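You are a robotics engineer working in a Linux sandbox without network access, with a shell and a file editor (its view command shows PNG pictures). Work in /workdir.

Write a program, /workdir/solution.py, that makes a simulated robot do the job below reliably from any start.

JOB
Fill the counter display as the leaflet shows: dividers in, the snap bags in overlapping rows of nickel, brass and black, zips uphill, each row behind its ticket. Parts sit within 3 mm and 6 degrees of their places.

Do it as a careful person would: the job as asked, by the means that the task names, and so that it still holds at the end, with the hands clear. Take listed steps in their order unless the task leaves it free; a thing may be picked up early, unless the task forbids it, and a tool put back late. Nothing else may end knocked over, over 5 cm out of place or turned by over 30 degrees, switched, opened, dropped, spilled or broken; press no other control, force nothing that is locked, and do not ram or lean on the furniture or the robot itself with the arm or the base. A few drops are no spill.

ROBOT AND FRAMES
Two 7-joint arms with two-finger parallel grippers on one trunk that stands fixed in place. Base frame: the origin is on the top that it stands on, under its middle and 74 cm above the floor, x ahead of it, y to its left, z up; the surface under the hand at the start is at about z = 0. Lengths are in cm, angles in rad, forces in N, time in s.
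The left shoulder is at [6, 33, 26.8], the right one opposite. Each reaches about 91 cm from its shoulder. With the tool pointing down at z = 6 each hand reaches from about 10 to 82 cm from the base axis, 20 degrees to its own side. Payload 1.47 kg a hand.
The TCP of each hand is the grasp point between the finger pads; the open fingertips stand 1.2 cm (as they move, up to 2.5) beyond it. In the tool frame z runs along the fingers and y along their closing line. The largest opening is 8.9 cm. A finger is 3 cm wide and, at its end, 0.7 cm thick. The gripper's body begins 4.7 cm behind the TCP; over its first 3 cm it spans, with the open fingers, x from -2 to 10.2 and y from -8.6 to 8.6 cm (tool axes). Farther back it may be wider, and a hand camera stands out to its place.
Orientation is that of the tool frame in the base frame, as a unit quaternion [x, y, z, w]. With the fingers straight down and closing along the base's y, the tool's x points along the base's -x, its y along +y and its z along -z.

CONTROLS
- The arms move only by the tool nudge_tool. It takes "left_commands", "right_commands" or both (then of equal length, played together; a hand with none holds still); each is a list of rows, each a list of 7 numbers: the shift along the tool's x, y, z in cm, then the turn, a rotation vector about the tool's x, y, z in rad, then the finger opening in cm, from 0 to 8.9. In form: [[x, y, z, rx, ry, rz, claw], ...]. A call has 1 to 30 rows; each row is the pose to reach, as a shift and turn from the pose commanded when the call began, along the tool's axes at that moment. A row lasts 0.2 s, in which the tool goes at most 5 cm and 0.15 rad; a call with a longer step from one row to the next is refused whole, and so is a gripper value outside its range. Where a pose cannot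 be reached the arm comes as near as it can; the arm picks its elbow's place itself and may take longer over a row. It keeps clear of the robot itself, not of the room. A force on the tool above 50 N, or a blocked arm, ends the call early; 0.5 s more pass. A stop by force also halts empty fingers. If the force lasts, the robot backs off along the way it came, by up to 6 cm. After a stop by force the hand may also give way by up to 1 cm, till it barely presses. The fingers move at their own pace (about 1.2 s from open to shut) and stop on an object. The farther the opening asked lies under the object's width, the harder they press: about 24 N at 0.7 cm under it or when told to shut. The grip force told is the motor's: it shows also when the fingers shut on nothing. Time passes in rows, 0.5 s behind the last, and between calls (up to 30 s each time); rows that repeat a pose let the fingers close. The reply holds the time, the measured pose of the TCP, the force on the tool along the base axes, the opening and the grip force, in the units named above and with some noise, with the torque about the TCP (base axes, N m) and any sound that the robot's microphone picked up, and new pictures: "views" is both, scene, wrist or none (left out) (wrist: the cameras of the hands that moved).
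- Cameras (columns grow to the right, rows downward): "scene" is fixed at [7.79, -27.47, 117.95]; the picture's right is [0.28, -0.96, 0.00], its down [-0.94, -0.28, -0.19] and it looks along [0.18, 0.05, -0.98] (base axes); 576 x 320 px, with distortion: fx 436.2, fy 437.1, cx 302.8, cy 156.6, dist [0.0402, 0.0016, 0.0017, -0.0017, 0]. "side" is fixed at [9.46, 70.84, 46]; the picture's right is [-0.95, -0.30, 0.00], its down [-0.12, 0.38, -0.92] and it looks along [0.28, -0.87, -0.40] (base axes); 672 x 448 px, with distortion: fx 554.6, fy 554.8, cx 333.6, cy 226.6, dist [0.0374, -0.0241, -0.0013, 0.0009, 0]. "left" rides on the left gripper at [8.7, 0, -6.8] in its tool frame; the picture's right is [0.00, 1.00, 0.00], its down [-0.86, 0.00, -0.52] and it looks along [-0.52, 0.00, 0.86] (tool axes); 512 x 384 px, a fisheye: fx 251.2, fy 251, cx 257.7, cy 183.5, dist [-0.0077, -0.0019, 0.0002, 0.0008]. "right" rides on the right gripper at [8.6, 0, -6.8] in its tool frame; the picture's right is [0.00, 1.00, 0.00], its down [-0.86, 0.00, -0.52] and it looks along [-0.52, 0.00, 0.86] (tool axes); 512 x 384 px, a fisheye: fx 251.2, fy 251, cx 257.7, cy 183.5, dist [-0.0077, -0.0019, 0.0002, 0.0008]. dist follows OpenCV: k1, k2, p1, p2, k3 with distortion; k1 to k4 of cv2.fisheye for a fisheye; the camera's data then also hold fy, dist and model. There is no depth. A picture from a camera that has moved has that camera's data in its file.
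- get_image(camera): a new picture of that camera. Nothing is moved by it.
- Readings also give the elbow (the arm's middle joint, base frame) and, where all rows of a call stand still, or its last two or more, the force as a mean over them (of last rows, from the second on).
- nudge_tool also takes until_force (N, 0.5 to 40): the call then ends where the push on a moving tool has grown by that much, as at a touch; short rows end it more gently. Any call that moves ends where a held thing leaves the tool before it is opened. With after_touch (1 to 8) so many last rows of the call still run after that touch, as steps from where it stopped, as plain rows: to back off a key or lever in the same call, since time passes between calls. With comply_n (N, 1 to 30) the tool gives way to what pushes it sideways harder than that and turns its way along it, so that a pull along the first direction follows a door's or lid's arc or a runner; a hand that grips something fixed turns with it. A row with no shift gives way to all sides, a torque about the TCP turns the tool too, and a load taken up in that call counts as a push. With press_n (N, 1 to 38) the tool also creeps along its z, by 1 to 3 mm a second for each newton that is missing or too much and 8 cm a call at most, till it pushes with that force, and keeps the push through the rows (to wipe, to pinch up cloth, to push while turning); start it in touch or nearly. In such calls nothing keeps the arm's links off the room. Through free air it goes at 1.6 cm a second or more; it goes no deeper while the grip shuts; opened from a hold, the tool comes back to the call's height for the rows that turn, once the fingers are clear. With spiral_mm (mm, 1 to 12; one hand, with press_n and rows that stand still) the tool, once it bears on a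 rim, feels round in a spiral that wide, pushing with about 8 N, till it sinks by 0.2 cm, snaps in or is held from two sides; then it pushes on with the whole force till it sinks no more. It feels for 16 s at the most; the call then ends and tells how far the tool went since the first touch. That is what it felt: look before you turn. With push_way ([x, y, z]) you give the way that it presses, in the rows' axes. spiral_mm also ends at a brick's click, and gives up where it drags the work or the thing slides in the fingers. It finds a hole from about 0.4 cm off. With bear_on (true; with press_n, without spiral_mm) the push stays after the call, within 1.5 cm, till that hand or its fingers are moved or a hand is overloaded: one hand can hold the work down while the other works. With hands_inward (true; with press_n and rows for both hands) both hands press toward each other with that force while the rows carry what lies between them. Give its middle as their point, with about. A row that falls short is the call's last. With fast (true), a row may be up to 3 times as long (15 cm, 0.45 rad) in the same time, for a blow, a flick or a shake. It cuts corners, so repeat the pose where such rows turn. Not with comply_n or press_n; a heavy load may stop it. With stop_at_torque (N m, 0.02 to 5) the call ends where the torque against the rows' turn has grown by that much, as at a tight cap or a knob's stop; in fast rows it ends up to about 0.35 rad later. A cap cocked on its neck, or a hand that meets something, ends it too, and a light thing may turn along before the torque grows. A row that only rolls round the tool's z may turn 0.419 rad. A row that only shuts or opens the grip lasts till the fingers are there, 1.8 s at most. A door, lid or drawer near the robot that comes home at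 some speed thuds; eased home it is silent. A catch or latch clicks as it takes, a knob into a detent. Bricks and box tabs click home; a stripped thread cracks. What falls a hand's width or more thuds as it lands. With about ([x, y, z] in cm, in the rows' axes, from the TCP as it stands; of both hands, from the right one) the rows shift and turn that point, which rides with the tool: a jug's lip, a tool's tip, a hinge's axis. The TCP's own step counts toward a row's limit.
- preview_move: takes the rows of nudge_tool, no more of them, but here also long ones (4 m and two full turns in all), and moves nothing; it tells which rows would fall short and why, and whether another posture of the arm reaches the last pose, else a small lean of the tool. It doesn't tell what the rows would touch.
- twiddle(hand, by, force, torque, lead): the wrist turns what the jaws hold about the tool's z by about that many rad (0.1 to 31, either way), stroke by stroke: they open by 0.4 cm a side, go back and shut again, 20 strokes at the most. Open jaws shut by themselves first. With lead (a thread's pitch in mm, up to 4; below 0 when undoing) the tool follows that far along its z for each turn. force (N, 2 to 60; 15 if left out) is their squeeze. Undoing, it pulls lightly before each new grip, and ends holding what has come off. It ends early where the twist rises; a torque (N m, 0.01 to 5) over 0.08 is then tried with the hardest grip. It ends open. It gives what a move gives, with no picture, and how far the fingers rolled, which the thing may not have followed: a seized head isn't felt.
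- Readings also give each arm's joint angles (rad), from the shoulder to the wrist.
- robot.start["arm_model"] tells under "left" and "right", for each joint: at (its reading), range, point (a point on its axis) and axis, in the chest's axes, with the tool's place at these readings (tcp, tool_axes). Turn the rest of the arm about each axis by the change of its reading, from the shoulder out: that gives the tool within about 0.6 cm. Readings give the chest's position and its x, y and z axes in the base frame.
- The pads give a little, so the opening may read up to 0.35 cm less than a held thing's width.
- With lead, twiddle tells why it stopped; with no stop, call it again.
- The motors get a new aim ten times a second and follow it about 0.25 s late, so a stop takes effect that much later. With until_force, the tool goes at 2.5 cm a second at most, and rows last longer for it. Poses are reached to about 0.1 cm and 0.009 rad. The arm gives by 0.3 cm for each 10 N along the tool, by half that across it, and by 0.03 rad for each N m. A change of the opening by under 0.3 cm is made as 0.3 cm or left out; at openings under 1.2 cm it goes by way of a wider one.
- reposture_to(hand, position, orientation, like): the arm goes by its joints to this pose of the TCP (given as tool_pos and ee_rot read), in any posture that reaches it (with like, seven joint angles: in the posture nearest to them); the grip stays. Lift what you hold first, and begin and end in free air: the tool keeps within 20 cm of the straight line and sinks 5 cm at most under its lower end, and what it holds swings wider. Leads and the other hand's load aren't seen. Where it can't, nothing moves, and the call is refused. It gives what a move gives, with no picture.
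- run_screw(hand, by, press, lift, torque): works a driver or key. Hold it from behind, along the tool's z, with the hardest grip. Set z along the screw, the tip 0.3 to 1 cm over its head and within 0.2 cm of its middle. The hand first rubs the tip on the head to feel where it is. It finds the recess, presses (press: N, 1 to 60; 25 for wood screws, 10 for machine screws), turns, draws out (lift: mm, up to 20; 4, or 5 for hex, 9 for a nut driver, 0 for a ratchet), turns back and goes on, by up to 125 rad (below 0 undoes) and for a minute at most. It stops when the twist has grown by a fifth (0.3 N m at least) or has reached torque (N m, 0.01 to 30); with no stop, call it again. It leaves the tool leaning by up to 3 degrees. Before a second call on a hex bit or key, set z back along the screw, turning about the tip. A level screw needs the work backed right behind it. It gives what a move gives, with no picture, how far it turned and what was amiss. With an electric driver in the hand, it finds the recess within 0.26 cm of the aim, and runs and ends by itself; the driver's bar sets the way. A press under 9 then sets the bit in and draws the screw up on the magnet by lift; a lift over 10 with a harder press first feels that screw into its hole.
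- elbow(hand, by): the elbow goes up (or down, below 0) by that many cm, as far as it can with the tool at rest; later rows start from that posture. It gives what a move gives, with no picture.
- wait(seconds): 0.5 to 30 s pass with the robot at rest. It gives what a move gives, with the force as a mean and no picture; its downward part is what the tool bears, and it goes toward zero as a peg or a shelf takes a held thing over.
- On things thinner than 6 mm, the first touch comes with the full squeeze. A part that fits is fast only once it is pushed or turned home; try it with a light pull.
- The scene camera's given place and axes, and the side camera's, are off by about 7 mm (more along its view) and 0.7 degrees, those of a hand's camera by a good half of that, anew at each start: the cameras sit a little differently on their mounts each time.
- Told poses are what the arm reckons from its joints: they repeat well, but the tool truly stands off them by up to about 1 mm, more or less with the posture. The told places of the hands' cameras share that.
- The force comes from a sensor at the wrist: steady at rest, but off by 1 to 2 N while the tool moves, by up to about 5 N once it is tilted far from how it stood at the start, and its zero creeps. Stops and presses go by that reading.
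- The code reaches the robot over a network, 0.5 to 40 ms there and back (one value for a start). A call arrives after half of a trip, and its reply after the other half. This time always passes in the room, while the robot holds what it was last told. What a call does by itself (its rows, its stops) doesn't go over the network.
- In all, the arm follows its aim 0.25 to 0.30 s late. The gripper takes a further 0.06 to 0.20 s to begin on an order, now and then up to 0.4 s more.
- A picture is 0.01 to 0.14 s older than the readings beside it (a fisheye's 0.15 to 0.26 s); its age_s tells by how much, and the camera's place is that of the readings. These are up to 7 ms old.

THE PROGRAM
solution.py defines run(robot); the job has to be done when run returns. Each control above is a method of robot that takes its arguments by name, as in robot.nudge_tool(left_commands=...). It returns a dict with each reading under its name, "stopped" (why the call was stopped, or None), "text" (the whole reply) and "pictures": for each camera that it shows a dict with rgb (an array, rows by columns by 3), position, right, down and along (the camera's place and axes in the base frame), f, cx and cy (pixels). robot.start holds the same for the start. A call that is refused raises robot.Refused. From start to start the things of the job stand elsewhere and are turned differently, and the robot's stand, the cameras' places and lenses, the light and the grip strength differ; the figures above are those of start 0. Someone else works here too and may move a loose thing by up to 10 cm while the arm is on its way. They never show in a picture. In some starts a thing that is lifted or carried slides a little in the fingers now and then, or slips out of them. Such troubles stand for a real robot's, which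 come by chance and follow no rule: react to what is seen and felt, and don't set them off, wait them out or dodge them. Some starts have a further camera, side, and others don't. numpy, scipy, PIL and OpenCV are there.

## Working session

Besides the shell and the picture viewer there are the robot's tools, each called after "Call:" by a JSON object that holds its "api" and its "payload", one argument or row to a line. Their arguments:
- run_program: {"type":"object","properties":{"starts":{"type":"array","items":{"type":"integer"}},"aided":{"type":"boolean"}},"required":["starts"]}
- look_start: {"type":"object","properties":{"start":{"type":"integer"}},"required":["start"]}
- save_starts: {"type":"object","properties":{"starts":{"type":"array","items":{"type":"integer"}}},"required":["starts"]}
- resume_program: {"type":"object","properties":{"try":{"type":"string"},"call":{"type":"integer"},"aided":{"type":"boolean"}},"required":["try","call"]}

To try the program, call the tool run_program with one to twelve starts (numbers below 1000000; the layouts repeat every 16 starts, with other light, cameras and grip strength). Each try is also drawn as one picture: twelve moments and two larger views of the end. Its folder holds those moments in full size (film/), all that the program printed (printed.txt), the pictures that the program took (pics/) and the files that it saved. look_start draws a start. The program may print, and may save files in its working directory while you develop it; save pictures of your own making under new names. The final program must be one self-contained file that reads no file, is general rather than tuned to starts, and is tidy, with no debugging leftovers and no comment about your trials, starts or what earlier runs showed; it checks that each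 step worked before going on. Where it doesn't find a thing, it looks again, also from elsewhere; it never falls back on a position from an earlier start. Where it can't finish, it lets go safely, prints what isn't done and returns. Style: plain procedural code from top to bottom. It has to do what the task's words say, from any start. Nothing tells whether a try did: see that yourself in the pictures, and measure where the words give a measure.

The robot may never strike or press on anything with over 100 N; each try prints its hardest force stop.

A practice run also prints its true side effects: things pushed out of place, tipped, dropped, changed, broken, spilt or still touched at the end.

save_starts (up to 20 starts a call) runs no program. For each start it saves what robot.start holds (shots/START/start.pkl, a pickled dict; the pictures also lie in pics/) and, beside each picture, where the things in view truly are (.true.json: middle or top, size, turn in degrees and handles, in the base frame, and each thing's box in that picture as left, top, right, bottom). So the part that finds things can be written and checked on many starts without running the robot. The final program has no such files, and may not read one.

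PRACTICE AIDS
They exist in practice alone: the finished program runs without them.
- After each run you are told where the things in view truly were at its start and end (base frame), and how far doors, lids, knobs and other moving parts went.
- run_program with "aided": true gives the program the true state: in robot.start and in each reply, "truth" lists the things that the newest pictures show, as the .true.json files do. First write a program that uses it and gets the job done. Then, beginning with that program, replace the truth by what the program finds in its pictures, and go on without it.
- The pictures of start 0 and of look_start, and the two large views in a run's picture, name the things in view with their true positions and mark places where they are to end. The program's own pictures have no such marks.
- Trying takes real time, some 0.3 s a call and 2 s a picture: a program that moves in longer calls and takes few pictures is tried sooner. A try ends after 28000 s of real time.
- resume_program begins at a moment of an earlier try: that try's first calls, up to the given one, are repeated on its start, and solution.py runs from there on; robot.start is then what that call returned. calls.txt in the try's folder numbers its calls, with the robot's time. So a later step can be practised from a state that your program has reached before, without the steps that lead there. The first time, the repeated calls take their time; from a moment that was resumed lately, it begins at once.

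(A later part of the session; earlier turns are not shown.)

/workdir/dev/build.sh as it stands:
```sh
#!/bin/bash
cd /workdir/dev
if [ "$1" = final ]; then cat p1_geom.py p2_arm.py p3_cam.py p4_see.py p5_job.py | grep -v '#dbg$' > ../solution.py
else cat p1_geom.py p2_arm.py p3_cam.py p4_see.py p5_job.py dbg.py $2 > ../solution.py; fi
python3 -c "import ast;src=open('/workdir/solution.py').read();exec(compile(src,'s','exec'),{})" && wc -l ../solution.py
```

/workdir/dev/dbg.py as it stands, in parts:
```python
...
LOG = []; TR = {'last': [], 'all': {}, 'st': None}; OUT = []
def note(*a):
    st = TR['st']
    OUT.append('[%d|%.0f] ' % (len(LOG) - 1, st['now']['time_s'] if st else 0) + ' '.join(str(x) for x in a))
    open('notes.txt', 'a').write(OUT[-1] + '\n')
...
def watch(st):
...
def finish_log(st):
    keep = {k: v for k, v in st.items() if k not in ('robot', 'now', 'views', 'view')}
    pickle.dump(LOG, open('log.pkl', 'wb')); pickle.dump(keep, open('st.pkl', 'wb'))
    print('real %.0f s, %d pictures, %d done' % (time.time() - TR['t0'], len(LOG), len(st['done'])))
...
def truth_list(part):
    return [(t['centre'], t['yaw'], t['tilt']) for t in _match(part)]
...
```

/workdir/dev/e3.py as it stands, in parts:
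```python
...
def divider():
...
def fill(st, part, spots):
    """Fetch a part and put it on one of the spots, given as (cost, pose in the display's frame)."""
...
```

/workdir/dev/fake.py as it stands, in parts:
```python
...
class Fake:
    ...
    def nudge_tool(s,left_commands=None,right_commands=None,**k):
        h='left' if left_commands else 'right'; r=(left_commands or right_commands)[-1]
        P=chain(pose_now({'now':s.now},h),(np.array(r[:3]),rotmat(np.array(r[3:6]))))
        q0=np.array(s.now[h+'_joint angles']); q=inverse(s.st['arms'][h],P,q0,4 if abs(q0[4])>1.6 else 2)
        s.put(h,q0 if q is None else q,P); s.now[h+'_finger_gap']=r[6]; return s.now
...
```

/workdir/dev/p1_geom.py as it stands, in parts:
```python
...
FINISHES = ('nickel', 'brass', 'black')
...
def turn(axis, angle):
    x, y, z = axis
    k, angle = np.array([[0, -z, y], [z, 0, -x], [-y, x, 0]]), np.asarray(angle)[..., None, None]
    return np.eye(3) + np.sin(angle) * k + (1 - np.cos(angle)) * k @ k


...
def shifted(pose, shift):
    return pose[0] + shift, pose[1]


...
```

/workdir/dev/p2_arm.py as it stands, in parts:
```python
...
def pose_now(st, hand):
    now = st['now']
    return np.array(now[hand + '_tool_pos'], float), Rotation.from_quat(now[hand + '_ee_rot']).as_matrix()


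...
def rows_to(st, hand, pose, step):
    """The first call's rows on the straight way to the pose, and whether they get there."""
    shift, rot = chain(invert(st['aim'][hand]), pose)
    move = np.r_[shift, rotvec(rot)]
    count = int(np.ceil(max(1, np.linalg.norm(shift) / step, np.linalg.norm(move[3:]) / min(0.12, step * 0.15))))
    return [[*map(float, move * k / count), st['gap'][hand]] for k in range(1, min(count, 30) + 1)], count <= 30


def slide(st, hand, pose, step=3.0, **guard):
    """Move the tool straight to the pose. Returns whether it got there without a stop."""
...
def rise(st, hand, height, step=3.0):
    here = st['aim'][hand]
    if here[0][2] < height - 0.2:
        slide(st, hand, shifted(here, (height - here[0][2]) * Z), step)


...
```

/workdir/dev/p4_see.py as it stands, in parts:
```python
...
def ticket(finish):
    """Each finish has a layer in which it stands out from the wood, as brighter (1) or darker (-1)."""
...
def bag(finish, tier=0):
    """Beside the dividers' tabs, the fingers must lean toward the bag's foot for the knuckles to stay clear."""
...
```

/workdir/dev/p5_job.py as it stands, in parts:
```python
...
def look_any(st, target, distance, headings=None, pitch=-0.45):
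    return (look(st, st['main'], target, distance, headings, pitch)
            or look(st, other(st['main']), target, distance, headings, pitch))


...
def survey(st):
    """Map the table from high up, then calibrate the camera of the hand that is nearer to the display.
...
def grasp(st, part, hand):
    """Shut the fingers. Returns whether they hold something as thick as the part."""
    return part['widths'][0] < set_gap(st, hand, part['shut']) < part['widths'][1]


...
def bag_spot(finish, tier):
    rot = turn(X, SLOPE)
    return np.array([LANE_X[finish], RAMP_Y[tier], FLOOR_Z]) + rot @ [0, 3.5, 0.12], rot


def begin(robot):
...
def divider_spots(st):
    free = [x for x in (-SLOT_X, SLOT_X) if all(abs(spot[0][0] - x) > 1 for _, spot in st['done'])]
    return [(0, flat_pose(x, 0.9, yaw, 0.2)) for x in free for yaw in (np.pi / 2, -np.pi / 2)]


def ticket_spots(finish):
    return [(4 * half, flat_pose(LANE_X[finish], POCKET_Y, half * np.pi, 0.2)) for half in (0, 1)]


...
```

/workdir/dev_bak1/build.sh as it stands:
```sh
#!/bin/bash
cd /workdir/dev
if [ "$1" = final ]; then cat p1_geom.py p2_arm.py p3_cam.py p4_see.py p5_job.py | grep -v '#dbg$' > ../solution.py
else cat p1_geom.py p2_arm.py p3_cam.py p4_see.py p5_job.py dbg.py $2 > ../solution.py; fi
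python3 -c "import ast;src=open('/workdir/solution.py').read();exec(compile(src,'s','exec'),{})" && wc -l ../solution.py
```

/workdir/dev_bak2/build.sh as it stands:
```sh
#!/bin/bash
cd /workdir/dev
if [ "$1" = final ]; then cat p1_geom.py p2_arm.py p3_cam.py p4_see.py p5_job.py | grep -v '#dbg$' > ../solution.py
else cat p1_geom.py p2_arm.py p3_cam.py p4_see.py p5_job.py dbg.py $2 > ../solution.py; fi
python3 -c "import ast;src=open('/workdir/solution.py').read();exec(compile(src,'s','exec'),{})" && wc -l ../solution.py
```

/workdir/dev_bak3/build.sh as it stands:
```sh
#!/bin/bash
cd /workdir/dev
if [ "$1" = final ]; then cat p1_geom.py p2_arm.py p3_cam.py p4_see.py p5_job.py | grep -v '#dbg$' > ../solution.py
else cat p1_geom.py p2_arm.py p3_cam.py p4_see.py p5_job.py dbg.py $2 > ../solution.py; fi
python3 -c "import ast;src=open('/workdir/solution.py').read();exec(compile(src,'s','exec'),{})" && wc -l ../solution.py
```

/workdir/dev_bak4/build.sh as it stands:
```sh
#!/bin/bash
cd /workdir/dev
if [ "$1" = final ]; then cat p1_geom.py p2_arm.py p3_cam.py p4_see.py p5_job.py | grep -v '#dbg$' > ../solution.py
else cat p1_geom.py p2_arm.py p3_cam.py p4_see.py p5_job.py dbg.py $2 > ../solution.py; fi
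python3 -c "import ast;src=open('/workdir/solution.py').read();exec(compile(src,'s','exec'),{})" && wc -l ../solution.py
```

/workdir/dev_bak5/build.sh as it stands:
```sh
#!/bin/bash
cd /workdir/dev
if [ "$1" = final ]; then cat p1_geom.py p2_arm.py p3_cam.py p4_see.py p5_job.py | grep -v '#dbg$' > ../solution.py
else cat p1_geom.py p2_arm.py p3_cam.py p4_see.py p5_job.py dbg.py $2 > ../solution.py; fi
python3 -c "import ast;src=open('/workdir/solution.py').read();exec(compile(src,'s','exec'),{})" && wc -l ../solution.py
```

```bash
cd /workdir
cp -r dev dev_bak6 && cd dev && cat > x_data.py <<'E'
# dev harness: drop plates on purpose (in motion) and picture them
class Dropped(Exception): pass
_lift = lift
DROP = {'on': False}
def do_drop(st, hand):
    rng = DROP['rng']; shut = st['gap'][hand]; robot = st['robot']
    if rng.random() < 0.35:
        here = st['aim'][hand]; slide(st, hand, shifted(here, 1.5 * Z), 0.5); here = st['aim'][hand]
        goal = shifted(here, [rng.normal() * 0.15, rng.normal() * 0.15, 6.5]); step, k = 2.2, rng.integers(0, 3); mode = 'lift'
    else:
        _lift(st, hand); here = st['aim'][hand]
        way = (st['display'][0] - here[0]) * [1, 1, 0]; way = turn(Z, rng.normal() * 0.3) @ way / np.linalg.norm(way)
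        step, k = rng.uniform(0.6, 3.0), rng.integers(0, 4); n = k + 3; mode = 'transit'
        goal = here[0] + way * step * n + Z * rng.uniform(0, 1), turn(Z, rng.uniform(-0.09, 0.09) * n * min(1, step / 1.5)) @ here[1]
    rows, _ = rows_to(st, hand, goal, step * 1.01)
    for r in rows[min(k, len(rows) - 1):]: r[6] = shut + 1.5
    note('DROP', mode, step, k, len(rows))
    st['now'] = robot.nudge_tool(**{hand + '_commands': rows}); st['aim'][hand] = pose_now(st, hand)
    st['now'] = robot.nudge_tool(**{hand + '_commands': [[0, 0, 0, 0, 0, 0, shut + 1.5]]})
    st['now'] = robot.nudge_tool(**{hand + '_commands': [[0, 0, 0, 0, 0, 0, shut]]})
    st['aim'][hand] = pose_now(st, hand)
    return (st['aim'][hand][0] + here[0]) / 2
def lift(st, hand):
    if not DROP['on']: return _lift(st, hand)
    DROP['on'] = False; part = st['load']
    place = do_drop(st, hand) * [1, 1, 0]; st['load'] = None
    rise(st, hand, 12)
    first = len(LOG)
    look_any(st, place + 2 * Z, 30)
    for q in range(4):
        look_any(st, place + 2 * Z, 25, q * np.pi / 2 + np.array([0, -0.4, 0.4]), 0.0)
    st['robot'].get_image(camera='scene')
    CASES.append(dict(name=part['name'], place=place, views=list(range(first, len(LOG))), truth=TR['last'], source=st['emptied'][-1][1], done=len(st['done']), t=st['now']['time_s']))
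    note('CASE', part['name'], place, truth_list(part))
    pickle.dump(CASES, open('cases.pkl', 'wb'))
    raise Dropped()
CASES = []
def drop_one(st, part, spots):
    DROP['on'] = True
    try: fill(st, part, spots)
    except Dropped: pass
    except Setback as reason: note('GAVE UP', reason)
    DROP['on'] = False
def run(robot):
    st = begin(robot); watch(st)
    DROP['rng'] = np.random.default_rng(int(abs(robot.start['pictures']['scene']['position'][0] * 1000 + robot.start['left_tool_pos'][1] * 77)))
    try:
        survey(st)
        if MODE == 'div':
            for _ in range(2): drop_one(st, divider(), divider_spots(st))
        else:
            for _ in range(2): fill(st, divider(), divider_spots(st))
            for tier in (2, 1, 0):
                for finish in FINISHES: fill(st, bag(finish, tier), [(0, bag_spot(finish, tier))])
            for finish in DROP['rng'].permutation(FINISHES): drop_one(st, ticket(str(finish)), ticket_spots(str(finish)))
    except Setback as reason: note('GAVE UP', reason)
    finally:
        finish_log(st)
MOST_FAILURES = 4
E
(cat x_data.py; echo "MODE = 'div'") > x_tmp.py && ./build.sh dev x_tmp.py
```

```text
1753 ../solution.py
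```

Call:
{"api": "run_program", "payload": {
  "starts": [64,65,66,68,69,71,74,83,54,56,60,62],
  "aided": true
}}

```text
start 64: the program ran to its end; ended at 117 s after 88 calls; force stops 0; side effects: none; picture: runs/030_start64/film.png
truly, at the start (base frame, cm): counter display middle [28.5, -19.9, 2.3], turned -80.0 degrees; nickel snap bag middle [22.3, 0.0, 0.9], turned -80.0 degrees; nickel snap bag middle [38.5, 9.4, 0.9], turned -94.0 degrees; nickel snap bag middle [15.8, -56.4, 0.9], turned -79.0 degrees; brass snap bag middle [24.5, 18.8, 0.9], turned -117.0 degrees; brass snap bag middle [37.9, 0.6, 0.9], turned -91.0 degrees; brass snap bag middle [25.9, -40.8, 0.9], turned 90.0 degrees; black snap bag middle [20.9, 9.1, 0.9], turned -74.0 degrees; black snap bag middle [44.1, 18.7, 0.9], turned -73.0 degrees; black snap bag middle [19.7, -47.9, 0.9], turned -93.0 degrees; row divider middle [49.6, -46.9, 2.7], turned -22.0 degrees; row divider middle [53.0, -48.3, 2.7], turned -22.0 degrees; nickel ticket middle [35.4, -55.9, 2.2], turned -98.0 degrees; brass ticket middle [37.6, -40.5, 2.2], turned -98.0 degrees; black ticket middle [36.5, -48.2, 2.2], turned -98.0 degrees; ticket rest middle [36.5, -48.2, 0.8], turned -98.0 degrees
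truly, at the end (base frame, cm): counter display middle [28.5, -19.9, 2.3], turned -80.0 degrees; nickel snap bag middle [22.3, 0.0, 0.9], turned -80.0 degrees; nickel snap bag middle [38.5, 9.4, 0.9], turned -94.0 degrees; nickel snap bag middle [15.8, -56.4, 0.9], turned -79.0 degrees; brass snap bag middle [24.5, 18.8, 0.9], turned -117.0 degrees; brass snap bag middle [37.9, 0.6, 0.9], turned -91.0 degrees; brass snap bag middle [25.9, -40.8, 0.9], turned 90.0 degrees; black snap bag middle [20.9, 9.1, 0.9], turned -74.0 degrees; black snap bag middle [44.1, 18.7, 0.9], turned -73.0 degrees; black snap bag middle [19.7, -47.9, 0.9], turned -93.0 degrees; row divider middle [46.9, -43.9, 1.0], turned 158.0 degrees; row divider middle [52.8, -48.3, 2.7], turned -22.0 degrees; nickel ticket middle [35.4, -55.9, 2.2], turned -98.0 degrees; brass ticket middle [37.6, -40.5, 2.2], turned -98.0 degrees; black ticket middle [36.5, -48.2, 2.2], turned -98.0 degrees; divider rest middle [51.3, -47.6, 0.8], turned -112.0 degrees
real 192 s, 21 pictures, 0 done

start 65: the program ran to its end; ended at 106 s after 86 calls; force stops 0; side effects: none; picture: runs/030_start65/film.png
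truly, at the start (base frame, cm): counter display middle [35.8, -19.7, 2.3], turned 19.0 degrees; nickel snap bag middle [19.0, 0.8, 0.9], turned -96.0 degrees; nickel snap bag middle [37.6, 8.6, 0.9], turned -88.0 degrees; nickel snap bag middle [18.9, -56.4, 0.9], turned -98.0 degrees; brass snap bag middle [16.8, 17.5, 0.9], turned -92.0 degrees; brass snap bag middle [40.4, 0.0, 0.9], turned -85.0 degrees; brass snap bag middle [22.0, -40.8, 0.9], turned -88.0 degrees; black snap bag middle [21.9, 10.2, 0.9], turned -87.0 degrees; black snap bag middle [36.7, 17.9, 0.9], turned -17.0 degrees; black snap bag middle [21.9, -47.7, 0.9], turned -91.0 degrees; row divider middle [45.9, -50.6, 2.7], turned -3.0 degrees; row divider middle [49.5, -50.8, 2.7], turned -3.0 degrees; nickel ticket middle [34.8, -56.0, 2.2], turned -84.0 degrees; brass ticket middle [33.0, -40.5, 2.2], turned -84.0 degrees; black ticket middle [33.9, -48.3, 2.2], turned -84.0 degrees; ticket rest middle [33.9, -48.3, 0.8], turned -84.0 degrees
truly, at the end (base frame, cm): counter display middle [35.8, -19.7, 2.3], turned 19.0 degrees; nickel snap bag middle [19.0, 0.8, 0.9], turned -96.0 degrees; nickel snap bag middle [37.6, 8.6, 0.9], turned -88.0 degrees; nickel snap bag middle [18.9, -56.4, 0.9], turned -98.0 degrees; brass snap bag middle [16.8, 17.5, 0.9], turned -92.0 degrees; brass snap bag middle [40.4, 0.0, 0.9], turned -85.0 degrees; brass snap bag middle [22.0, -40.8, 0.9], turned -88.0 degrees; black snap bag middle [21.9, 10.2, 0.9], turned -87.0 degrees; black snap bag middle [36.7, 17.9, 0.9], turned -17.0 degrees; black snap bag middle [21.9, -47.7, 0.9], turned -91.0 degrees; row divider middle [42.4, -49.3, 0.4], turned 177.0 degrees; row divider middle [49.5, -50.9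, 2.7], turned -3.0 degrees; nickel ticket middle [34.8, -56.0, 2.2], turned -84.0 degrees; brass ticket middle [33.0, -40.5, 2.2], turned -84.0 degrees; black ticket middle [33.9, -48.3, 2.2], turned -84.0 degrees; divider rest middle [47.7, -50.7, 0.8], turned -93.0 degrees
real 176 s, 21 pictures, 0 done

start 66: the program ran to its end; ended at 116 s after 85 calls; force stops 0; side effects: none; picture: runs/030_start66/film.png
truly, at the start (base frame, cm): counter display middle [35.9, -18.2, 2.3], turned -172.0 degrees; nickel snap bag middle [14.7, -9.3, 0.9], turned -113.0 degrees; nickel snap bag middle [47.1, 6.9, 0.9], turned -98.0 degrees; nickel snap bag middle [19.9, -57.7, 0.9], turned -78.0 degrees; brass snap bag middle [17.5, 16.5, 0.9], turned -103.0 degrees; brass snap bag middle [34.3, -0.7, 0.9], turned -91.0 degrees; brass snap bag middle [21.2, -36.8, 0.9], turned -84.0 degrees; black snap bag middle [18.6, 4.6, 0.9], turned -75.0 degrees; black snap bag middle [37.9, 16.5, 0.9], turned -123.0 degrees; black snap bag middle [22.2, -46.1, 0.9], turned -125.0 degrees; row divider middle [46.1, -48.2, 2.7], turned 31.0 degrees; row divider middle [49.2, -46.4, 2.7], turned 31.0 degrees; nickel ticket middle [33.9, -53.0, 2.2], turned -86.0 degrees; brass ticket middle [33.0, -37.4, 2.2], turned -86.0 degrees; black ticket middle [33.4, -45.2, 2.2], turned -86.0 degrees; counter display leaflet middle [64.1, -12.3, 13.3], turned -88.0 degrees
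truly, at the end (base frame, cm): counter display middle [35.9, -18.2, 2.3], turned -172.0 degrees; nickel snap bag middle [14.7, -9.3, 0.9], turned -113.0 degrees; nickel snap bag middle [47.1, 6.9, 0.9], turned -98.0 degrees; nickel snap bag middle [19.9, -57.7, 0.9], turned -78.0 degrees; brass snap bag middle [17.5, 16.5, 0.9], turned -103.0 degrees; brass snap bag middle [34.3, -0.7, 0.9], turned -91.0 degrees; brass snap bag middle [21.2, -36.8, 0.9], turned -84.0 degrees; black snap bag middle [18.6, 4.6, 0.9], turned -75.0 degrees; black snap bag middle [37.9, 16.5, 0.9], turned -123.0 degrees; black snap bag middle [22.2, -46.1, 0.9], turned -125.0 degrees; row divider middle [46.1, -48.2, 2.7], turned 31.0 degrees; row divider middle [49.1, -46.5, 2.7], turned 31.0 degrees; nickel ticket middle [33.9, -53.0, 2.2], turned -86.0 degrees; brass ticket middle [33.0, -37.4, 2.2], turned -86.0 degrees; black ticket middle [33.4, -45.2, 2.2], turned -86.0 degrees; divider rest middle [47.7, -47.3, 0.8], turned -59.0 degrees
real 190 s, 21 pictures, 0 done

start 68: the program ran to its end; ended at 106 s after 85 calls; force stops 0; side effects: none; picture: runs/030_start68/film.png
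truly, at the start (base frame, cm): counter display middle [27.5, -19.5, 2.3], turned 180.0 degrees; nickel snap bag middle [20.0, -1.9, 0.9], turned -87.0 degrees; nickel snap bag middle [37.9, 9.6, 0.9], turned -96.0 degrees; nickel snap bag middle [20.9, -57.5, 0.9], turned -82.0 degrees; brass snap bag middle [20.7, 20.1, 0.9], turned -74.0 degrees; brass snap bag middle [37.8, -2.3, 0.9], turned -75.0 degrees; brass snap bag middle [21.0, -37.5, 0.9], turned -63.0 degrees; black snap bag middle [13.1, 6.0, 0.9], turned -97.0 degrees; black snap bag middle [44.6, 19.2, 0.9], turned -77.0 degrees; black snap bag middle [17.5, -46.4, 0.9], turned -91.0 degrees; row divider middle [41.0, -46.3, 2.7], turned 11.0 degrees; row divider middle [44.6, -45.7, 2.7], turned 11.0 degrees; nickel ticket middle [32.6, -54.9, 2.2], turned -91.0 degrees; brass ticket middle [32.8, -39.3, 2.2], turned -91.0 degrees; black ticket middle [32.7, -47.1, 2.2], turned -91.0 degrees; counter display leaflet middle [61.8, -17.5, 13.3], turned -85.0 degrees
truly, at the end (base frame, cm): counter display middle [27.5, -19.5, 2.3], turned 180.0 degrees; nickel snap bag middle [20.0, -1.9, 0.9], turned -87.0 degrees; nickel snap bag middle [37.9, 9.6, 0.9], turned -96.0 degrees; nickel snap bag middle [20.9, -57.5, 0.9], turned -82.0 degrees; brass snap bag middle [20.7, 20.1, 0.9], turned -74.0 degrees; brass snap bag middle [37.8, -2.3, 0.9], turned -75.0 degrees; brass snap bag middle [21.0, -37.5, 0.9], turned -63.0 degrees; black snap bag middle [13.1, 6.0, 0.9], turned -97.0 degrees; black snap bag middle [44.6, 19.2, 0.9], turned -77.0 degrees; black snap bag middle [17.5, -46.4, 0.9], turned -91.0 degrees; row divider middle [40.9, -46.2, 2.7], turned 11.0 degrees; row divider middle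 [44.8, -45.7, 2.7], turned 11.0 degrees; nickel ticket middle [32.6, -54.9, 2.2], turned -91.0 degrees; brass ticket middle [32.8, -39.3, 2.2], turned -91.0 degrees; black ticket middle [32.7, -47.1, 2.2], turned -91.0 degrees; divider rest middle [42.8, -46.0, 0.8], turned -79.0 degrees
real 174 s, 21 pictures, 0 done

start 69: the program ran to its end; ended at 117 s after 85 calls; force stops 0; side effects: none; picture: runs/030_start69/film.png
truly, at the start (base frame, cm): counter display middle [33.0, -19.9, 2.3], turned -89.0 degrees; nickel snap bag middle [16.9, -6.1, 0.9], turned 177.0 degrees; nickel snap bag middle [37.6, 9.1, 0.9], turned -104.0 degrees; nickel snap bag middle [17.0, -60.4, 0.9], turned 118.0 degrees; brass snap bag middle [10.6, 12.6, 0.9], turned -116.0 degrees; brass snap bag middle [36.9, -2.5, 0.9], turned -81.0 degrees; brass snap bag middle [20.4, -40.4, 0.9], turned -96.0 degrees; black snap bag middle [25.3, 11.5, 0.9], turned -88.0 degrees; black snap bag middle [24.8, 19.2, 0.9], turned -88.0 degrees; black snap bag middle [18.1, -50.8, 0.9], turned -73.0 degrees; row divider middle [40.1, -45.4, 2.7], turned 2.0 degrees; row divider middle [43.7, -45.3, 2.7], turned 2.0 degrees; nickel ticket middle [32.5, -57.6, 2.2], turned -93.0 degrees; brass ticket middle [33.2, -42.1, 2.2], turned -93.0 degrees; black ticket middle [32.8, -49.8, 2.2], turned -93.0 degrees; counter display leaflet middle [60.7, -26.7, 13.3], turned -83.0 degrees
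truly, at the end (base frame, cm): counter display middle [33.0, -19.9, 2.3], turned -89.0 degrees; nickel snap bag middle [16.9, -6.1, 0.9], turned 177.0 degrees; nickel snap bag middle [37.6, 9.1, 0.9], turned -104.0 degrees; nickel snap bag middle [17.0, -60.4, 0.9], turned 118.0 degrees; brass snap bag middle [10.6, 12.6, 0.9], turned -116.0 degrees; brass snap bag middle [36.9, -2.5, 0.9], turned -81.0 degrees; brass snap bag middle [20.4, -40.4, 0.9], turned -96.0 degrees; black snap bag middle [25.3, 11.5, 0.9], turned -88.0 degrees; black snap bag middle [24.8, 19.2, 0.9], turned -88.0 degrees; black snap bag middle [18.1, -50.8, 0.9], turned -73.0 degrees; row divider middle [39.7, -45.4, 2.7], turned 1.0 degrees; row divider middle [43.3, -45.2, 2.7], turned 1.0 degrees; nickel ticket middle [32.5, -57.6, 2.2], turned -93.0 degrees; brass ticket middle [33.2, -42.1, 2.2], turned -93.0 degrees; black ticket middle [32.8, -49.8, 2.2], turned -93.0 degrees; divider rest middle [41.6, -45.3, 0.8], turned -89.0 degrees
real 192 s, 21 pictures, 0 done

start 71: the program ran to its end; ended at 115 s after 86 calls; force stops 0; side effects: none; picture: runs/030_start71/film.png
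truly, at the start (base frame, cm): counter display middle [31.5, -18.4, 2.3], turned -83.0 degrees; nickel snap bag middle [20.8, 0.6, 0.9], turned -92.0 degrees; nickel snap bag middle [38.6, 7.9, 0.9], turned -91.0 degrees; nickel snap bag middle [12.9, -48.0, 0.9], turned -82.0 degrees; brass snap bag middle [13.8, 17.1, 0.9], turned -112.0 degrees; brass snap bag middle [31.6, 0.6, 0.9], turned -97.0 degrees; brass snap bag middle [19.6, -39.0, 0.9], turned 96.0 degrees; black snap bag middle [19.6, 7.8, 0.9], turned -91.0 degrees; black snap bag middle [35.1, 15.1, 0.9], turned -92.0 degrees; black snap bag middle [23.8, -50.0, 0.9], turned -87.0 degrees; row divider middle [39.0, -48.0, 2.7], turned 0.0 degrees; row divider middle [42.6, -48.0, 2.7], turned 0.0 degrees; nickel ticket middle [33.5, -55.8, 2.2], turned -90.0 degrees; brass ticket middle [33.5, -40.2, 2.2], turned -90.0 degrees; black ticket middle [33.5, -48.0, 2.2], turned -90.0 degrees; counter display leaflet middle [57.1, -22.3, 13.3], turned -86.0 degrees
truly, at the end (base frame, cm): counter display middle [31.5, -18.4, 2.3], turned -83.0 degrees; nickel snap bag middle [20.8, 0.6, 0.9], turned -92.0 degrees; nickel snap bag middle [38.6, 7.9, 0.9], turned -91.0 degrees; nickel snap bag middle [12.9, -48.0, 0.9], turned -82.0 degrees; brass snap bag middle [13.8, 17.1, 0.9], turned -112.0 degrees; brass snap bag middle [31.6, 0.6, 0.9], turned -97.0 degrees; brass snap bag middle [19.6, -39.0, 0.9], turned 96.0 degrees; black snap bag middle [19.6, 7.8, 0.9], turned -91.0 degrees; black snap bag middle [35.1, 15.1, 0.9], turned -92.0 degrees; black snap bag middle [23.8, -50.0, 0.9], turned -87.0 degrees; row divider middle [35.8, -43.9, 1.2], turned 0.0 degrees; row divider middle [42.6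, -47.9, 2.7], turned 0.0 degrees; nickel ticket middle [33.5, -55.8, 2.2], turned -89.0 degrees; brass ticket middle [33.2, -40.2, 2.2], turned -90.0 degrees; black ticket middle [33.4, -48.0, 2.2], turned -89.0 degrees; divider rest middle [40.8, -48.0, 0.8], turned -90.0 degrees
real 186 s, 21 pictures, 0 done

start 74: the program ran to its end; ended at 119 s after 87 calls; force stops 0; side effects: none; picture: runs/030_start74/film.png
truly, at the start (base frame, cm): counter display middle [26.9, -20.4, 2.3], turned -96.0 degrees; nickel snap bag middle [22.5, -2.1, 0.9], turned 91.0 degrees; nickel snap bag middle [37.2, 8.6, 0.9], turned -94.0 degrees; nickel snap bag middle [21.1, -57.6, 0.9], turned -81.0 degrees; brass snap bag middle [22.9, 19.7, 0.9], turned -74.0 degrees; brass snap bag middle [33.7, -1.9, 0.9], turned -89.0 degrees; brass snap bag middle [19.4, -39.9, 0.9], turned -73.0 degrees; black snap bag middle [14.2, 7.4, 0.9], turned 121.0 degrees; black snap bag middle [48.8, 14.6, 0.9], turned -83.0 degrees; black snap bag middle [20.4, -50.1, 0.9], turned 89.0 degrees; row divider middle [41.3, -48.4, 2.7], turned -7.0 degrees; row divider middle [44.8, -48.8, 2.7], turned -7.0 degrees; nickel ticket middle [32.8, -55.4, 2.2], turned -94.0 degrees; brass ticket middle [33.9, -39.9, 2.2], turned -94.0 degrees; black ticket middle [33.4, -47.7, 2.2], turned -94.0 degrees; counter display leaflet middle [64.1, -21.8, 13.3], turned -94.0 degrees
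truly, at the end (base frame, cm): counter display middle [26.9, -20.4, 2.3], turned -96.0 degrees; nickel snap bag middle [22.5, -2.1, 0.9], turned 91.0 degrees; nickel snap bag middle [37.2, 8.6, 0.9], turned -94.0 degrees; nickel snap bag middle [21.1, -57.6, 0.9], turned -81.0 degrees; brass snap bag middle [22.9, 19.7, 0.9], turned -74.0 degrees; brass snap bag middle [33.7, -1.9, 0.9], turned -89.0 degrees; brass snap bag middle [19.4, -39.9, 0.9], turned -73.0 degrees; black snap bag middle [14.2, 7.4, 0.9], turned 121.0 degrees; black snap bag middle [48.8, 14.6, 0.9], turned -83.0 degrees; black snap bag middle [20.4, -50.1, 0.9], turned 89.0 degrees; row divider middle [36.7, -46.5, 0.5], turned 18.0 degrees; row divider middle [37.2, -45.2, 0.8], turned 18.0 degrees; nickel ticket middle [32.8, -55.4, 2.2], turned -94.0 degrees; brass ticket middle [33.9, -39.9, 2.2], turned -94.0 degrees; black ticket middle [33.3, -47.7, 2.2], turned -94.0 degrees; divider rest middle [43.0, -48.6, 0.8], turned -97.0 degrees
real 177 s, 21 pictures, 0 done

start 83: the program ran to its end; ended at 108 s after 85 calls; force stops 0; side effects: none; picture: runs/030_start83/film.png
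truly, at the start (base frame, cm): counter display middle [27.7, 55.5, 2.3], turned -99.0 degrees; nickel snap bag middle [19.0, 75.0, 0.9], turned -78.0 degrees; nickel snap bag middle [33.1, 82.4, 0.9], turned -85.0 degrees; nickel snap bag middle [5.1, 20.9, 0.9], turned 91.0 degrees; brass snap bag middle [11.8, 93.4, 0.9], turned -132.0 degrees; brass snap bag middle [34.1, 74.3, 0.9], turned -97.0 degrees; brass snap bag middle [19.8, 35.7, 0.9], turned -95.0 degrees; black snap bag middle [15.1, 83.0, 0.9], turned -94.0 degrees; black snap bag middle [41.9, 91.4, 0.9], turned 102.0 degrees; black snap bag middle [18.0, 26.2, 0.9], turned -106.0 degrees; row divider middle [35.4, 25.5, 2.7], turned 7.0 degrees; row divider middle [39.0, 26.0, 2.7], turned 7.0 degrees; nickel ticket middle [28.5, 19.2, 2.2], turned -90.0 degrees; brass ticket middle [28.5, 34.8, 2.2], turned -90.0 degrees; black ticket middle [28.5, 27.0, 2.2], turned -90.0 degrees; blue snap cap middle [33.2, 7.6, 0.9], turned -90.0 degrees
truly, at the end (base frame, cm): counter display middle [27.7, 55.5, 2.3], turned -99.0 degrees; nickel snap bag middle [19.0, 75.0, 0.9], turned -78.0 degrees; nickel snap bag middle [33.1, 82.4, 0.9], turned -85.0 degrees; nickel snap bag middle [5.1, 20.9, 0.9], turned 91.0 degrees; brass snap bag middle [11.8, 93.4, 0.9], turned -132.0 degrees; brass snap bag middle [34.1, 74.3, 0.9], turned -97.0 degrees; brass snap bag middle [19.8, 35.7, 0.9], turned -95.0 degrees; black snap bag middle [15.1, 83.0, 0.9], turned -94.0 degrees; black snap bag middle [41.9, 91.4, 0.9], turned 102.0 degrees; black snap bag middle [18.0, 26.2, 0.9], turned -106.0 degrees; row divider middle [35.4, 25.5, 2.7], turned 7.0 degrees; row divider middle [39.1, 26.1, 2.7], turned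 7.0 degrees; nickel ticket middle [28.5, 19.2, 2.2], turned -90.0 degrees; brass ticket middle [28.5, 34.8, 2.2], turned -90.0 degrees; black ticket middle [28.5, 27.0, 2.2], turned -90.0 degrees; divider rest middle [37.2, 25.7, 0.8], turned -83.0 degrees
real 172 s, 21 pictures, 0 done

start 54: the program ran to its end; ended at 117 s after 86 calls; force stops 0; side effects: none; picture: runs/030_start54/film.png
truly, at the start (base frame, cm): counter display middle [32.9, -18.0, 2.3], turned -89.0 degrees; nickel snap bag middle [12.1, -11.5, 0.9], turned -72.0 degrees; nickel snap bag middle [48.7, 1.6, 0.9], turned -103.0 degrees; nickel snap bag middle [16.7, -58.6, 0.9], turned -109.0 degrees; brass snap bag middle [12.7, 14.5, 0.9], turned 160.0 degrees; brass snap bag middle [36.4, 4.3, 0.9], turned -95.0 degrees; brass snap bag middle [17.5, -37.6, 0.9], turned 161.0 degrees; black snap bag middle [13.3, 3.2, 0.9], turned -85.0 degrees; black snap bag middle [28.0, 19.9, 0.9], turned -95.0 degrees; black snap bag middle [17.0, -48.2, 0.9], turned -105.0 degrees; row divider middle [42.6, -48.2, 2.7], turned -12.0 degrees; row divider middle [46.1, -48.9, 2.7], turned -12.0 degrees; nickel ticket middle [32.4, -56.8, 2.2], turned -90.0 degrees; brass ticket middle [32.5, -41.2, 2.2], turned -90.0 degrees; black ticket middle [32.4, -49.0, 2.2], turned -90.0 degrees; white snap cap middle [27.8, -72.6, 0.9], turned -90.0 degrees
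truly, at the end (base frame, cm): counter display middle [32.9, -18.0, 2.3], turned -89.0 degrees; nickel snap bag middle [12.1, -11.5, 0.9], turned -72.0 degrees; nickel snap bag middle [48.7, 1.6, 0.9], turned -103.0 degrees; nickel snap bag middle [16.7, -58.6, 0.9], turned -109.0 degrees; brass snap bag middle [12.7, 14.5, 0.9], turned 160.0 degrees; brass snap bag middle [36.4, 4.3, 0.9], turned -95.0 degrees; brass snap bag middle [17.5, -37.6, 0.9], turned 161.0 degrees; black snap bag middle [13.3, 3.2, 0.9], turned -85.0 degrees; black snap bag middle [28.0, 19.9, 0.9], turned -95.0 degrees; black snap bag middle [17.0, -48.2, 0.9], turned -105.0 degrees; row divider middle [42.9, -48.2, 2.7], turned -12.0 degrees; row divider middle [40.7, -41.3, 0.4], turned 168.0 degrees; nickel ticket middle [32.4, -56.8, 2.2], turned -90.0 degrees; brass ticket middle [32.5, -41.2, 2.2], turned -90.0 degrees; black ticket middle [32.4, -49.0, 2.2], turned -90.0 degrees; divider rest middle [44.6, -48.6, 0.8], turned -102.0 degrees
real 189 s, 21 pictures, 0 done

start 56: the program ran to its end; ended at 116 s after 85 calls; force stops 0; side effects: none; picture: runs/030_start56/film.png
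truly, at the start (base frame, cm): counter display middle [36.7, -20.9, 2.3], turned -91.0 degrees; nickel snap bag middle [18.3, -1.3, 0.9], turned -85.0 degrees; nickel snap bag middle [40.8, 8.6, 0.9], turned -74.0 degrees; nickel snap bag middle [18.6, -57.1, 0.9], turned -85.0 degrees; brass snap bag middle [14.1, 18.1, 0.9], turned -65.0 degrees; brass snap bag middle [37.5, -2.7, 0.9], turned -85.0 degrees; brass snap bag middle [17.8, -30.7, 0.9], turned -91.0 degrees; black snap bag middle [25.5, 10.3, 0.9], turned -96.0 degrees; black snap bag middle [43.3, 19.3, 0.9], turned -114.0 degrees; black snap bag middle [24.4, -48.3, 0.9], turned -117.0 degrees; row divider middle [43.3, -49.6, 2.7], turned -23.0 degrees; row divider middle [46.7, -51.0, 2.7], turned -23.0 degrees; nickel ticket middle [33.5, -55.8, 2.2], turned -90.0 degrees; brass ticket middle [33.5, -40.2, 2.2], turned -90.0 degrees; black ticket middle [33.5, -48.0, 2.2], turned -90.0 degrees; ticket rest middle [33.5, -48.0, 0.8], turned -90.0 degrees
truly, at the end (base frame, cm): counter display middle [36.7, -20.9, 2.3], turned -91.0 degrees; nickel snap bag middle [18.3, -1.3, 0.9], turned -85.0 degrees; nickel snap bag middle [40.8, 8.6, 0.9], turned -74.0 degrees; nickel snap bag middle [18.6, -57.1, 0.9], turned -85.0 degrees; brass snap bag middle [14.1, 18.1, 0.9], turned -65.0 degrees; brass snap bag middle [37.5, -2.7, 0.9], turned -85.0 degrees; brass snap bag middle [17.8, -30.7, 0.9], turned -91.0 degrees; black snap bag middle [25.5, 10.3, 0.9], turned -96.0 degrees; black snap bag middle [43.3, 19.3, 0.9], turned -114.0 degrees; black snap bag middle [24.4, -48.3, 0.9], turned -117.0 degrees; row divider middle [43.4, -49.8, 2.7], turned -23.0 degrees; row divider middle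 [41.2, -40.8, 2.1], turned -108.0 degrees; nickel ticket middle [33.5, -55.8, 2.2], turned -90.0 degrees; brass ticket middle [33.5, -40.2, 2.2], turned -90.0 degrees; black ticket middle [33.5, -48.0, 2.2], turned -90.0 degrees; divider rest middle [45.0, -50.3, 0.8], turned -113.0 degrees
real 178 s, 21 pictures, 0 done

start 60: the program ran to its end; ended at 110 s after 86 calls; force stops 0; side effects: none; picture: runs/030_start60/film.png
truly, at the start (base frame, cm): counter display middle [39.0, -17.7, 2.3], turned 87.0 degrees; nickel snap bag middle [14.9, -10.9, 0.9], turned -65.0 degrees; nickel snap bag middle [35.8, 7.8, 0.9], turned -96.0 degrees; nickel snap bag middle [16.4, -59.0, 0.9], turned -111.0 degrees; brass snap bag middle [22.8, 18.9, 0.9], turned -68.0 degrees; brass snap bag middle [31.9, -0.1, 0.9], turned -84.0 degrees; brass snap bag middle [19.0, -31.6, 0.9], turned 68.0 degrees; black snap bag middle [17.5, 4.2, 0.9], turned -73.0 degrees; black snap bag middle [41.5, 16.9, 0.9], turned -64.0 degrees; black snap bag middle [23.6, -44.9, 0.9], turned -97.0 degrees; row divider middle [41.6, -49.3, 2.7], turned -6.0 degrees; row divider middle [45.2, -49.7, 2.7], turned -6.0 degrees; nickel ticket middle [33.5, -55.8, 2.2], turned -90.0 degrees; brass ticket middle [33.5, -40.2, 2.2], turned -90.0 degrees; black ticket middle [33.5, -48.0, 2.2], turned -90.0 degrees; white snap cap middle [27.8, -72.6, 0.9], turned -90.0 degrees
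truly, at the end (base frame, cm): counter display middle [39.0, -17.7, 2.3], turned 87.0 degrees; nickel snap bag middle [14.9, -10.9, 0.9], turned -65.0 degrees; nickel snap bag middle [35.8, 7.8, 0.9], turned -96.0 degrees; nickel snap bag middle [16.4, -59.0, 0.9], turned -111.0 degrees; brass snap bag middle [22.8, 18.9, 0.9], turned -68.0 degrees; brass snap bag middle [31.9, -0.1, 0.9], turned -84.0 degrees; brass snap bag middle [19.0, -31.6, 0.9], turned 68.0 degrees; black snap bag middle [17.5, 4.2, 0.9], turned -73.0 degrees; black snap bag middle [41.5, 16.9, 0.9], turned -64.0 degrees; black snap bag middle [23.6, -44.9, 0.9], turned -97.0 degrees; row divider middle [41.7, -49.3, 2.7], turned -7.0 degrees; row divider middle [43.5, -45.0, 2.1], turned -7.0 degrees; nickel ticket middle [33.5, -55.8, 2.2], turned -90.0 degrees; brass ticket middle [33.5, -40.2, 2.2], turned -90.0 degrees; black ticket middle [33.5, -48.0, 2.2], turned -90.0 degrees; divider rest middle [43.6, -49.5, 0.8], turned -97.0 degrees
real 180 s, 21 pictures, 0 done

start 62: the program ran to its end; ended at 111 s after 84 calls; force stops 0; side effects: none; picture: runs/030_start62/film.png
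truly, at the start (base frame, cm): counter display middle [29.9, -20.6, 2.3], turned -86.0 degrees; nickel snap bag middle [25.5, -0.7, 0.9], turned -37.0 degrees; nickel snap bag middle [36.8, 7.9, 0.9], turned -82.0 degrees; nickel snap bag middle [24.1, -58.1, 0.9], turned -108.0 degrees; brass snap bag middle [12.2, 5.5, 0.9], turned -70.0 degrees; brass snap bag middle [36.9, -2.2, 0.9], turned -81.0 degrees; brass snap bag middle [24.4, -40.1, 0.9], turned -84.0 degrees; black snap bag middle [24.8, 11.8, 0.9], turned -90.0 degrees; black snap bag middle [45.0, 19.4, 0.9], turned -87.0 degrees; black snap bag middle [22.7, -49.0, 0.9], turned -99.0 degrees; row divider middle [41.4, -50.1, 2.7], turned -2.0 degrees; row divider middle [45.0, -50.2, 2.7], turned -2.0 degrees; nickel ticket middle [33.6, -55.6, 2.2], turned -95.0 degrees; brass ticket middle [34.9, -40.1, 2.2], turned -95.0 degrees; black ticket middle [34.3, -47.9, 2.2], turned -95.0 degrees; counter display leaflet middle [62.9, -18.2, 13.3], turned -80.0 degrees
truly, at the end (base frame, cm): counter display middle [29.9, -20.6, 2.3], turned -86.0 degrees; nickel snap bag middle [25.5, -0.7, 0.9], turned -37.0 degrees; nickel snap bag middle [36.8, 7.9, 0.9], turned -82.0 degrees; nickel snap bag middle [24.1, -58.1, 0.9], turned -108.0 degrees; brass snap bag middle [12.2, 5.5, 0.9], turned -70.0 degrees; brass snap bag middle [36.9, -2.2, 0.9], turned -81.0 degrees; brass snap bag middle [24.4, -40.1, 0.9], turned -84.0 degrees; black snap bag middle [24.8, 11.8, 0.9], turned -90.0 degrees; black snap bag middle [45.0, 19.4, 0.9], turned -87.0 degrees; black snap bag middle [22.7, -49.0, 0.9], turned -99.0 degrees; row divider middle [41.4, -50.1, 2.7], turned -2.0 degrees; row divider middle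 [44.8, -50.2, 2.7], turned -2.0 degrees; nickel ticket middle [33.6, -55.6, 2.2], turned -95.0 degrees; brass ticket middle [34.9, -40.1, 2.2], turned -95.0 degrees; black ticket middle [34.3, -47.9, 2.2], turned -95.0 degrees; divider rest middle [43.2, -50.2, 0.8], turned -92.0 degrees
real 171 s, 21 pictures, 0 done
```

```bash
cd /workdir && grep -h -A1 -E "DROP" runs/030*/notes.txt | grep -E "DROP|CASE" | cut -c1-170 | paste - - | cut -c1-230; cd dev && (cat x_data.py; echo "MODE = 'tick'") > x_tmp.py && ./build.sh dev x_tmp.py
```

```text
[8|56] DROP lift 2.2 2 3	[13|78] CASE divider [ 46.06 -49.63   0.00] [([42.6, -48.2, 2.7], -12.0, 0), ([46.3, -49.0, 2.7], -12.0, 6)]
[15|94] DROP transit 2.068992282818813 2 5	[20|116] CASE divider [ 43.09 -45.52   0.00] [([42.9, -48.2, 2.7], -12.0, 4), ([40.7, -41.3, 0.4], 168.0, 96)]
[8|57] DROP transit 2.9296292267604573 1 4	[13|79] CASE divider [ 44.75 -45.98   0.00] [([43.3, -49.6, 2.7], -23.0, 0), ([41.2, -40.8, 2.1], -107.0, 90)]
[15|94] DROP lift 2.2 2 3	[20|116] CASE divider [ 43.05 -50.19   0.00] [([43.4, -49.8, 2.7], -23.0, 6), ([41.2, -40.8, 2.1], -108.0, 90)]
[8|48] DROP lift 2.2 1 3	[13|70] CASE divider [ 44.93 -50.34   0.00] [([41.6, -49.3, 2.7], -6.0, 0), ([45.4, -49.6, 2.7], -6.0, 6)]
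[15|87] DROP transit 1.4302230868569663 2 5	[20|110] CASE divider [ 44.67 -46.69   0.00] [([41.7, -49.3, 2.7], -7.0, 6), ([43.5, -45.0, 2.1], -7.0, 43)]
[8|54] DROP lift 2.2 0 3	[13|75] CASE divider [ 41.34 -50.97   0.00] [([41.3, -50.1, 2.7], -2.0, 2), ([45.0, -50.2, 2.7], -2.0, 0)]
[15|89] DROP lift 2.2 1 3	[20|111] CASE divider [ 44.93 -50.96   0.00] [([41.4, -50.1, 2.7], -2.0, 0), ([44.8, -50.2, 2.7], -2.0, 6)]
[8|56] DROP lift 2.2 2 3	[13|78] CASE divider [ 52.73 -48.92   0.00] [([49.7, -46.9, 2.7], -22.0, 0), ([52.8, -48.3, 2.7], -22.0, 6)]
[15|94] DROP transit 1.2725280342648384 1 4	[8|47] DROP transit 1.8848098211119697 0 3
[13|69] CASE divider [ 45.02 -48.53   0.00] [([42.4, -49.3, 0.4], 177.0, 96), ([49.5, -50.8, 2.7], -3.0, 0)]	[15|84] DROP lift 2.2 1 3
[20|106] CASE divider [ 49.45 -51.46   0.00] [([42.4, -49.3, 0.4], 177.0, 96), ([49.5, -50.9, 2.7], -3.0, 0)]	[8|58] DROP transit 1.5329279369370008 0 4
[13|80] CASE divider [ 46.47 -46.57   0.00] [([46.1, -48.2, 2.7], 31.0, 0), ([49.2, -46.4, 2.7], 31.0, 0)]	[15|94] DROP lift 2.2 0 3
[20|116] CASE divider [ 49.50 -46.95   0.00] [([46.1, -48.2, 2.7], 31.0, 0), ([49.1, -46.5, 2.7], 31.0, 3)]	[8|52] DROP lift 2.2 1 3
[13|70] CASE divider [ 44.34 -45.00   0.00] [([41.0, -46.3, 2.7], 11.0, 0), ([44.7, -45.7, 2.7], 11.0, 6)]	[15|88] DROP lift 2.2 1 3
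[20|106] CASE divider [ 41.04 -45.81   0.00] [([40.9, -46.2, 2.7], 11.0, 4), ([44.8, -45.7, 2.7], 11.0, 6)]	[8|57] DROP transit 2.969567666640698 0 3
[13|79] CASE divider [ 44.46 -41.50   0.00] [([40.1, -45.4, 2.7], 1.0, 0), ([43.5, -45.2, 2.7], 1.0, 6)]	[15|95] DROP lift 2.2 0 3
[20|117] CASE divider [ 43.73 -45.75   0.00] [([39.7, -45.4, 2.7], 1.0, 4), ([43.3, -45.2, 2.7], 1.0, 6)]	[8|57] DROP lift 2.2 0 3
[13|78] CASE divider [ 42.58 -48.67   0.00] [([39.0, -48.0, 2.7], 0.0, 0), ([42.6, -47.9, 2.7], 0.0, 0)]	[15|94] DROP transit 2.367128411561049 1 4
[20|115] CASE divider [ 36.50 -44.57   0.00] [([35.8, -43.9, 1.2], 0.0, 71), ([42.6, -47.9, 2.7], 0.0, 0)]	[8|58] DROP transit 0.7020947738104867 2 5
[13|79] CASE divider [ 40.26 -47.59   0.00] [([36.8, -46.5, 0.5], 23.0, 87), ([44.8, -48.8, 2.7], -7.0, 0)]	[15|96] DROP transit 1.9158139345307865 2 5
[20|119] CASE divider [ 41.71 -45.79   0.00] [([36.7, -46.5, 0.5], 18.0, 86), ([37.2, -45.2, 0.8], 18.0, 86)]	[8|52] DROP lift 2.2 1 3
[13|73] CASE divider [39.01 25.24  0.00] [([35.4, 25.5, 2.7], 7.0, 0), ([38.9, 26.1, 2.7], 7.0, 0)]	[15|87] DROP lift 2.2 0 3
[20|108] CASE divider [39.11 25.44  0.00] [([35.4, 25.5, 2.7], 7.0, 0), ([39.1, 26.1, 2.7], 7.0, 6)]	
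1753 ../solution.py
```

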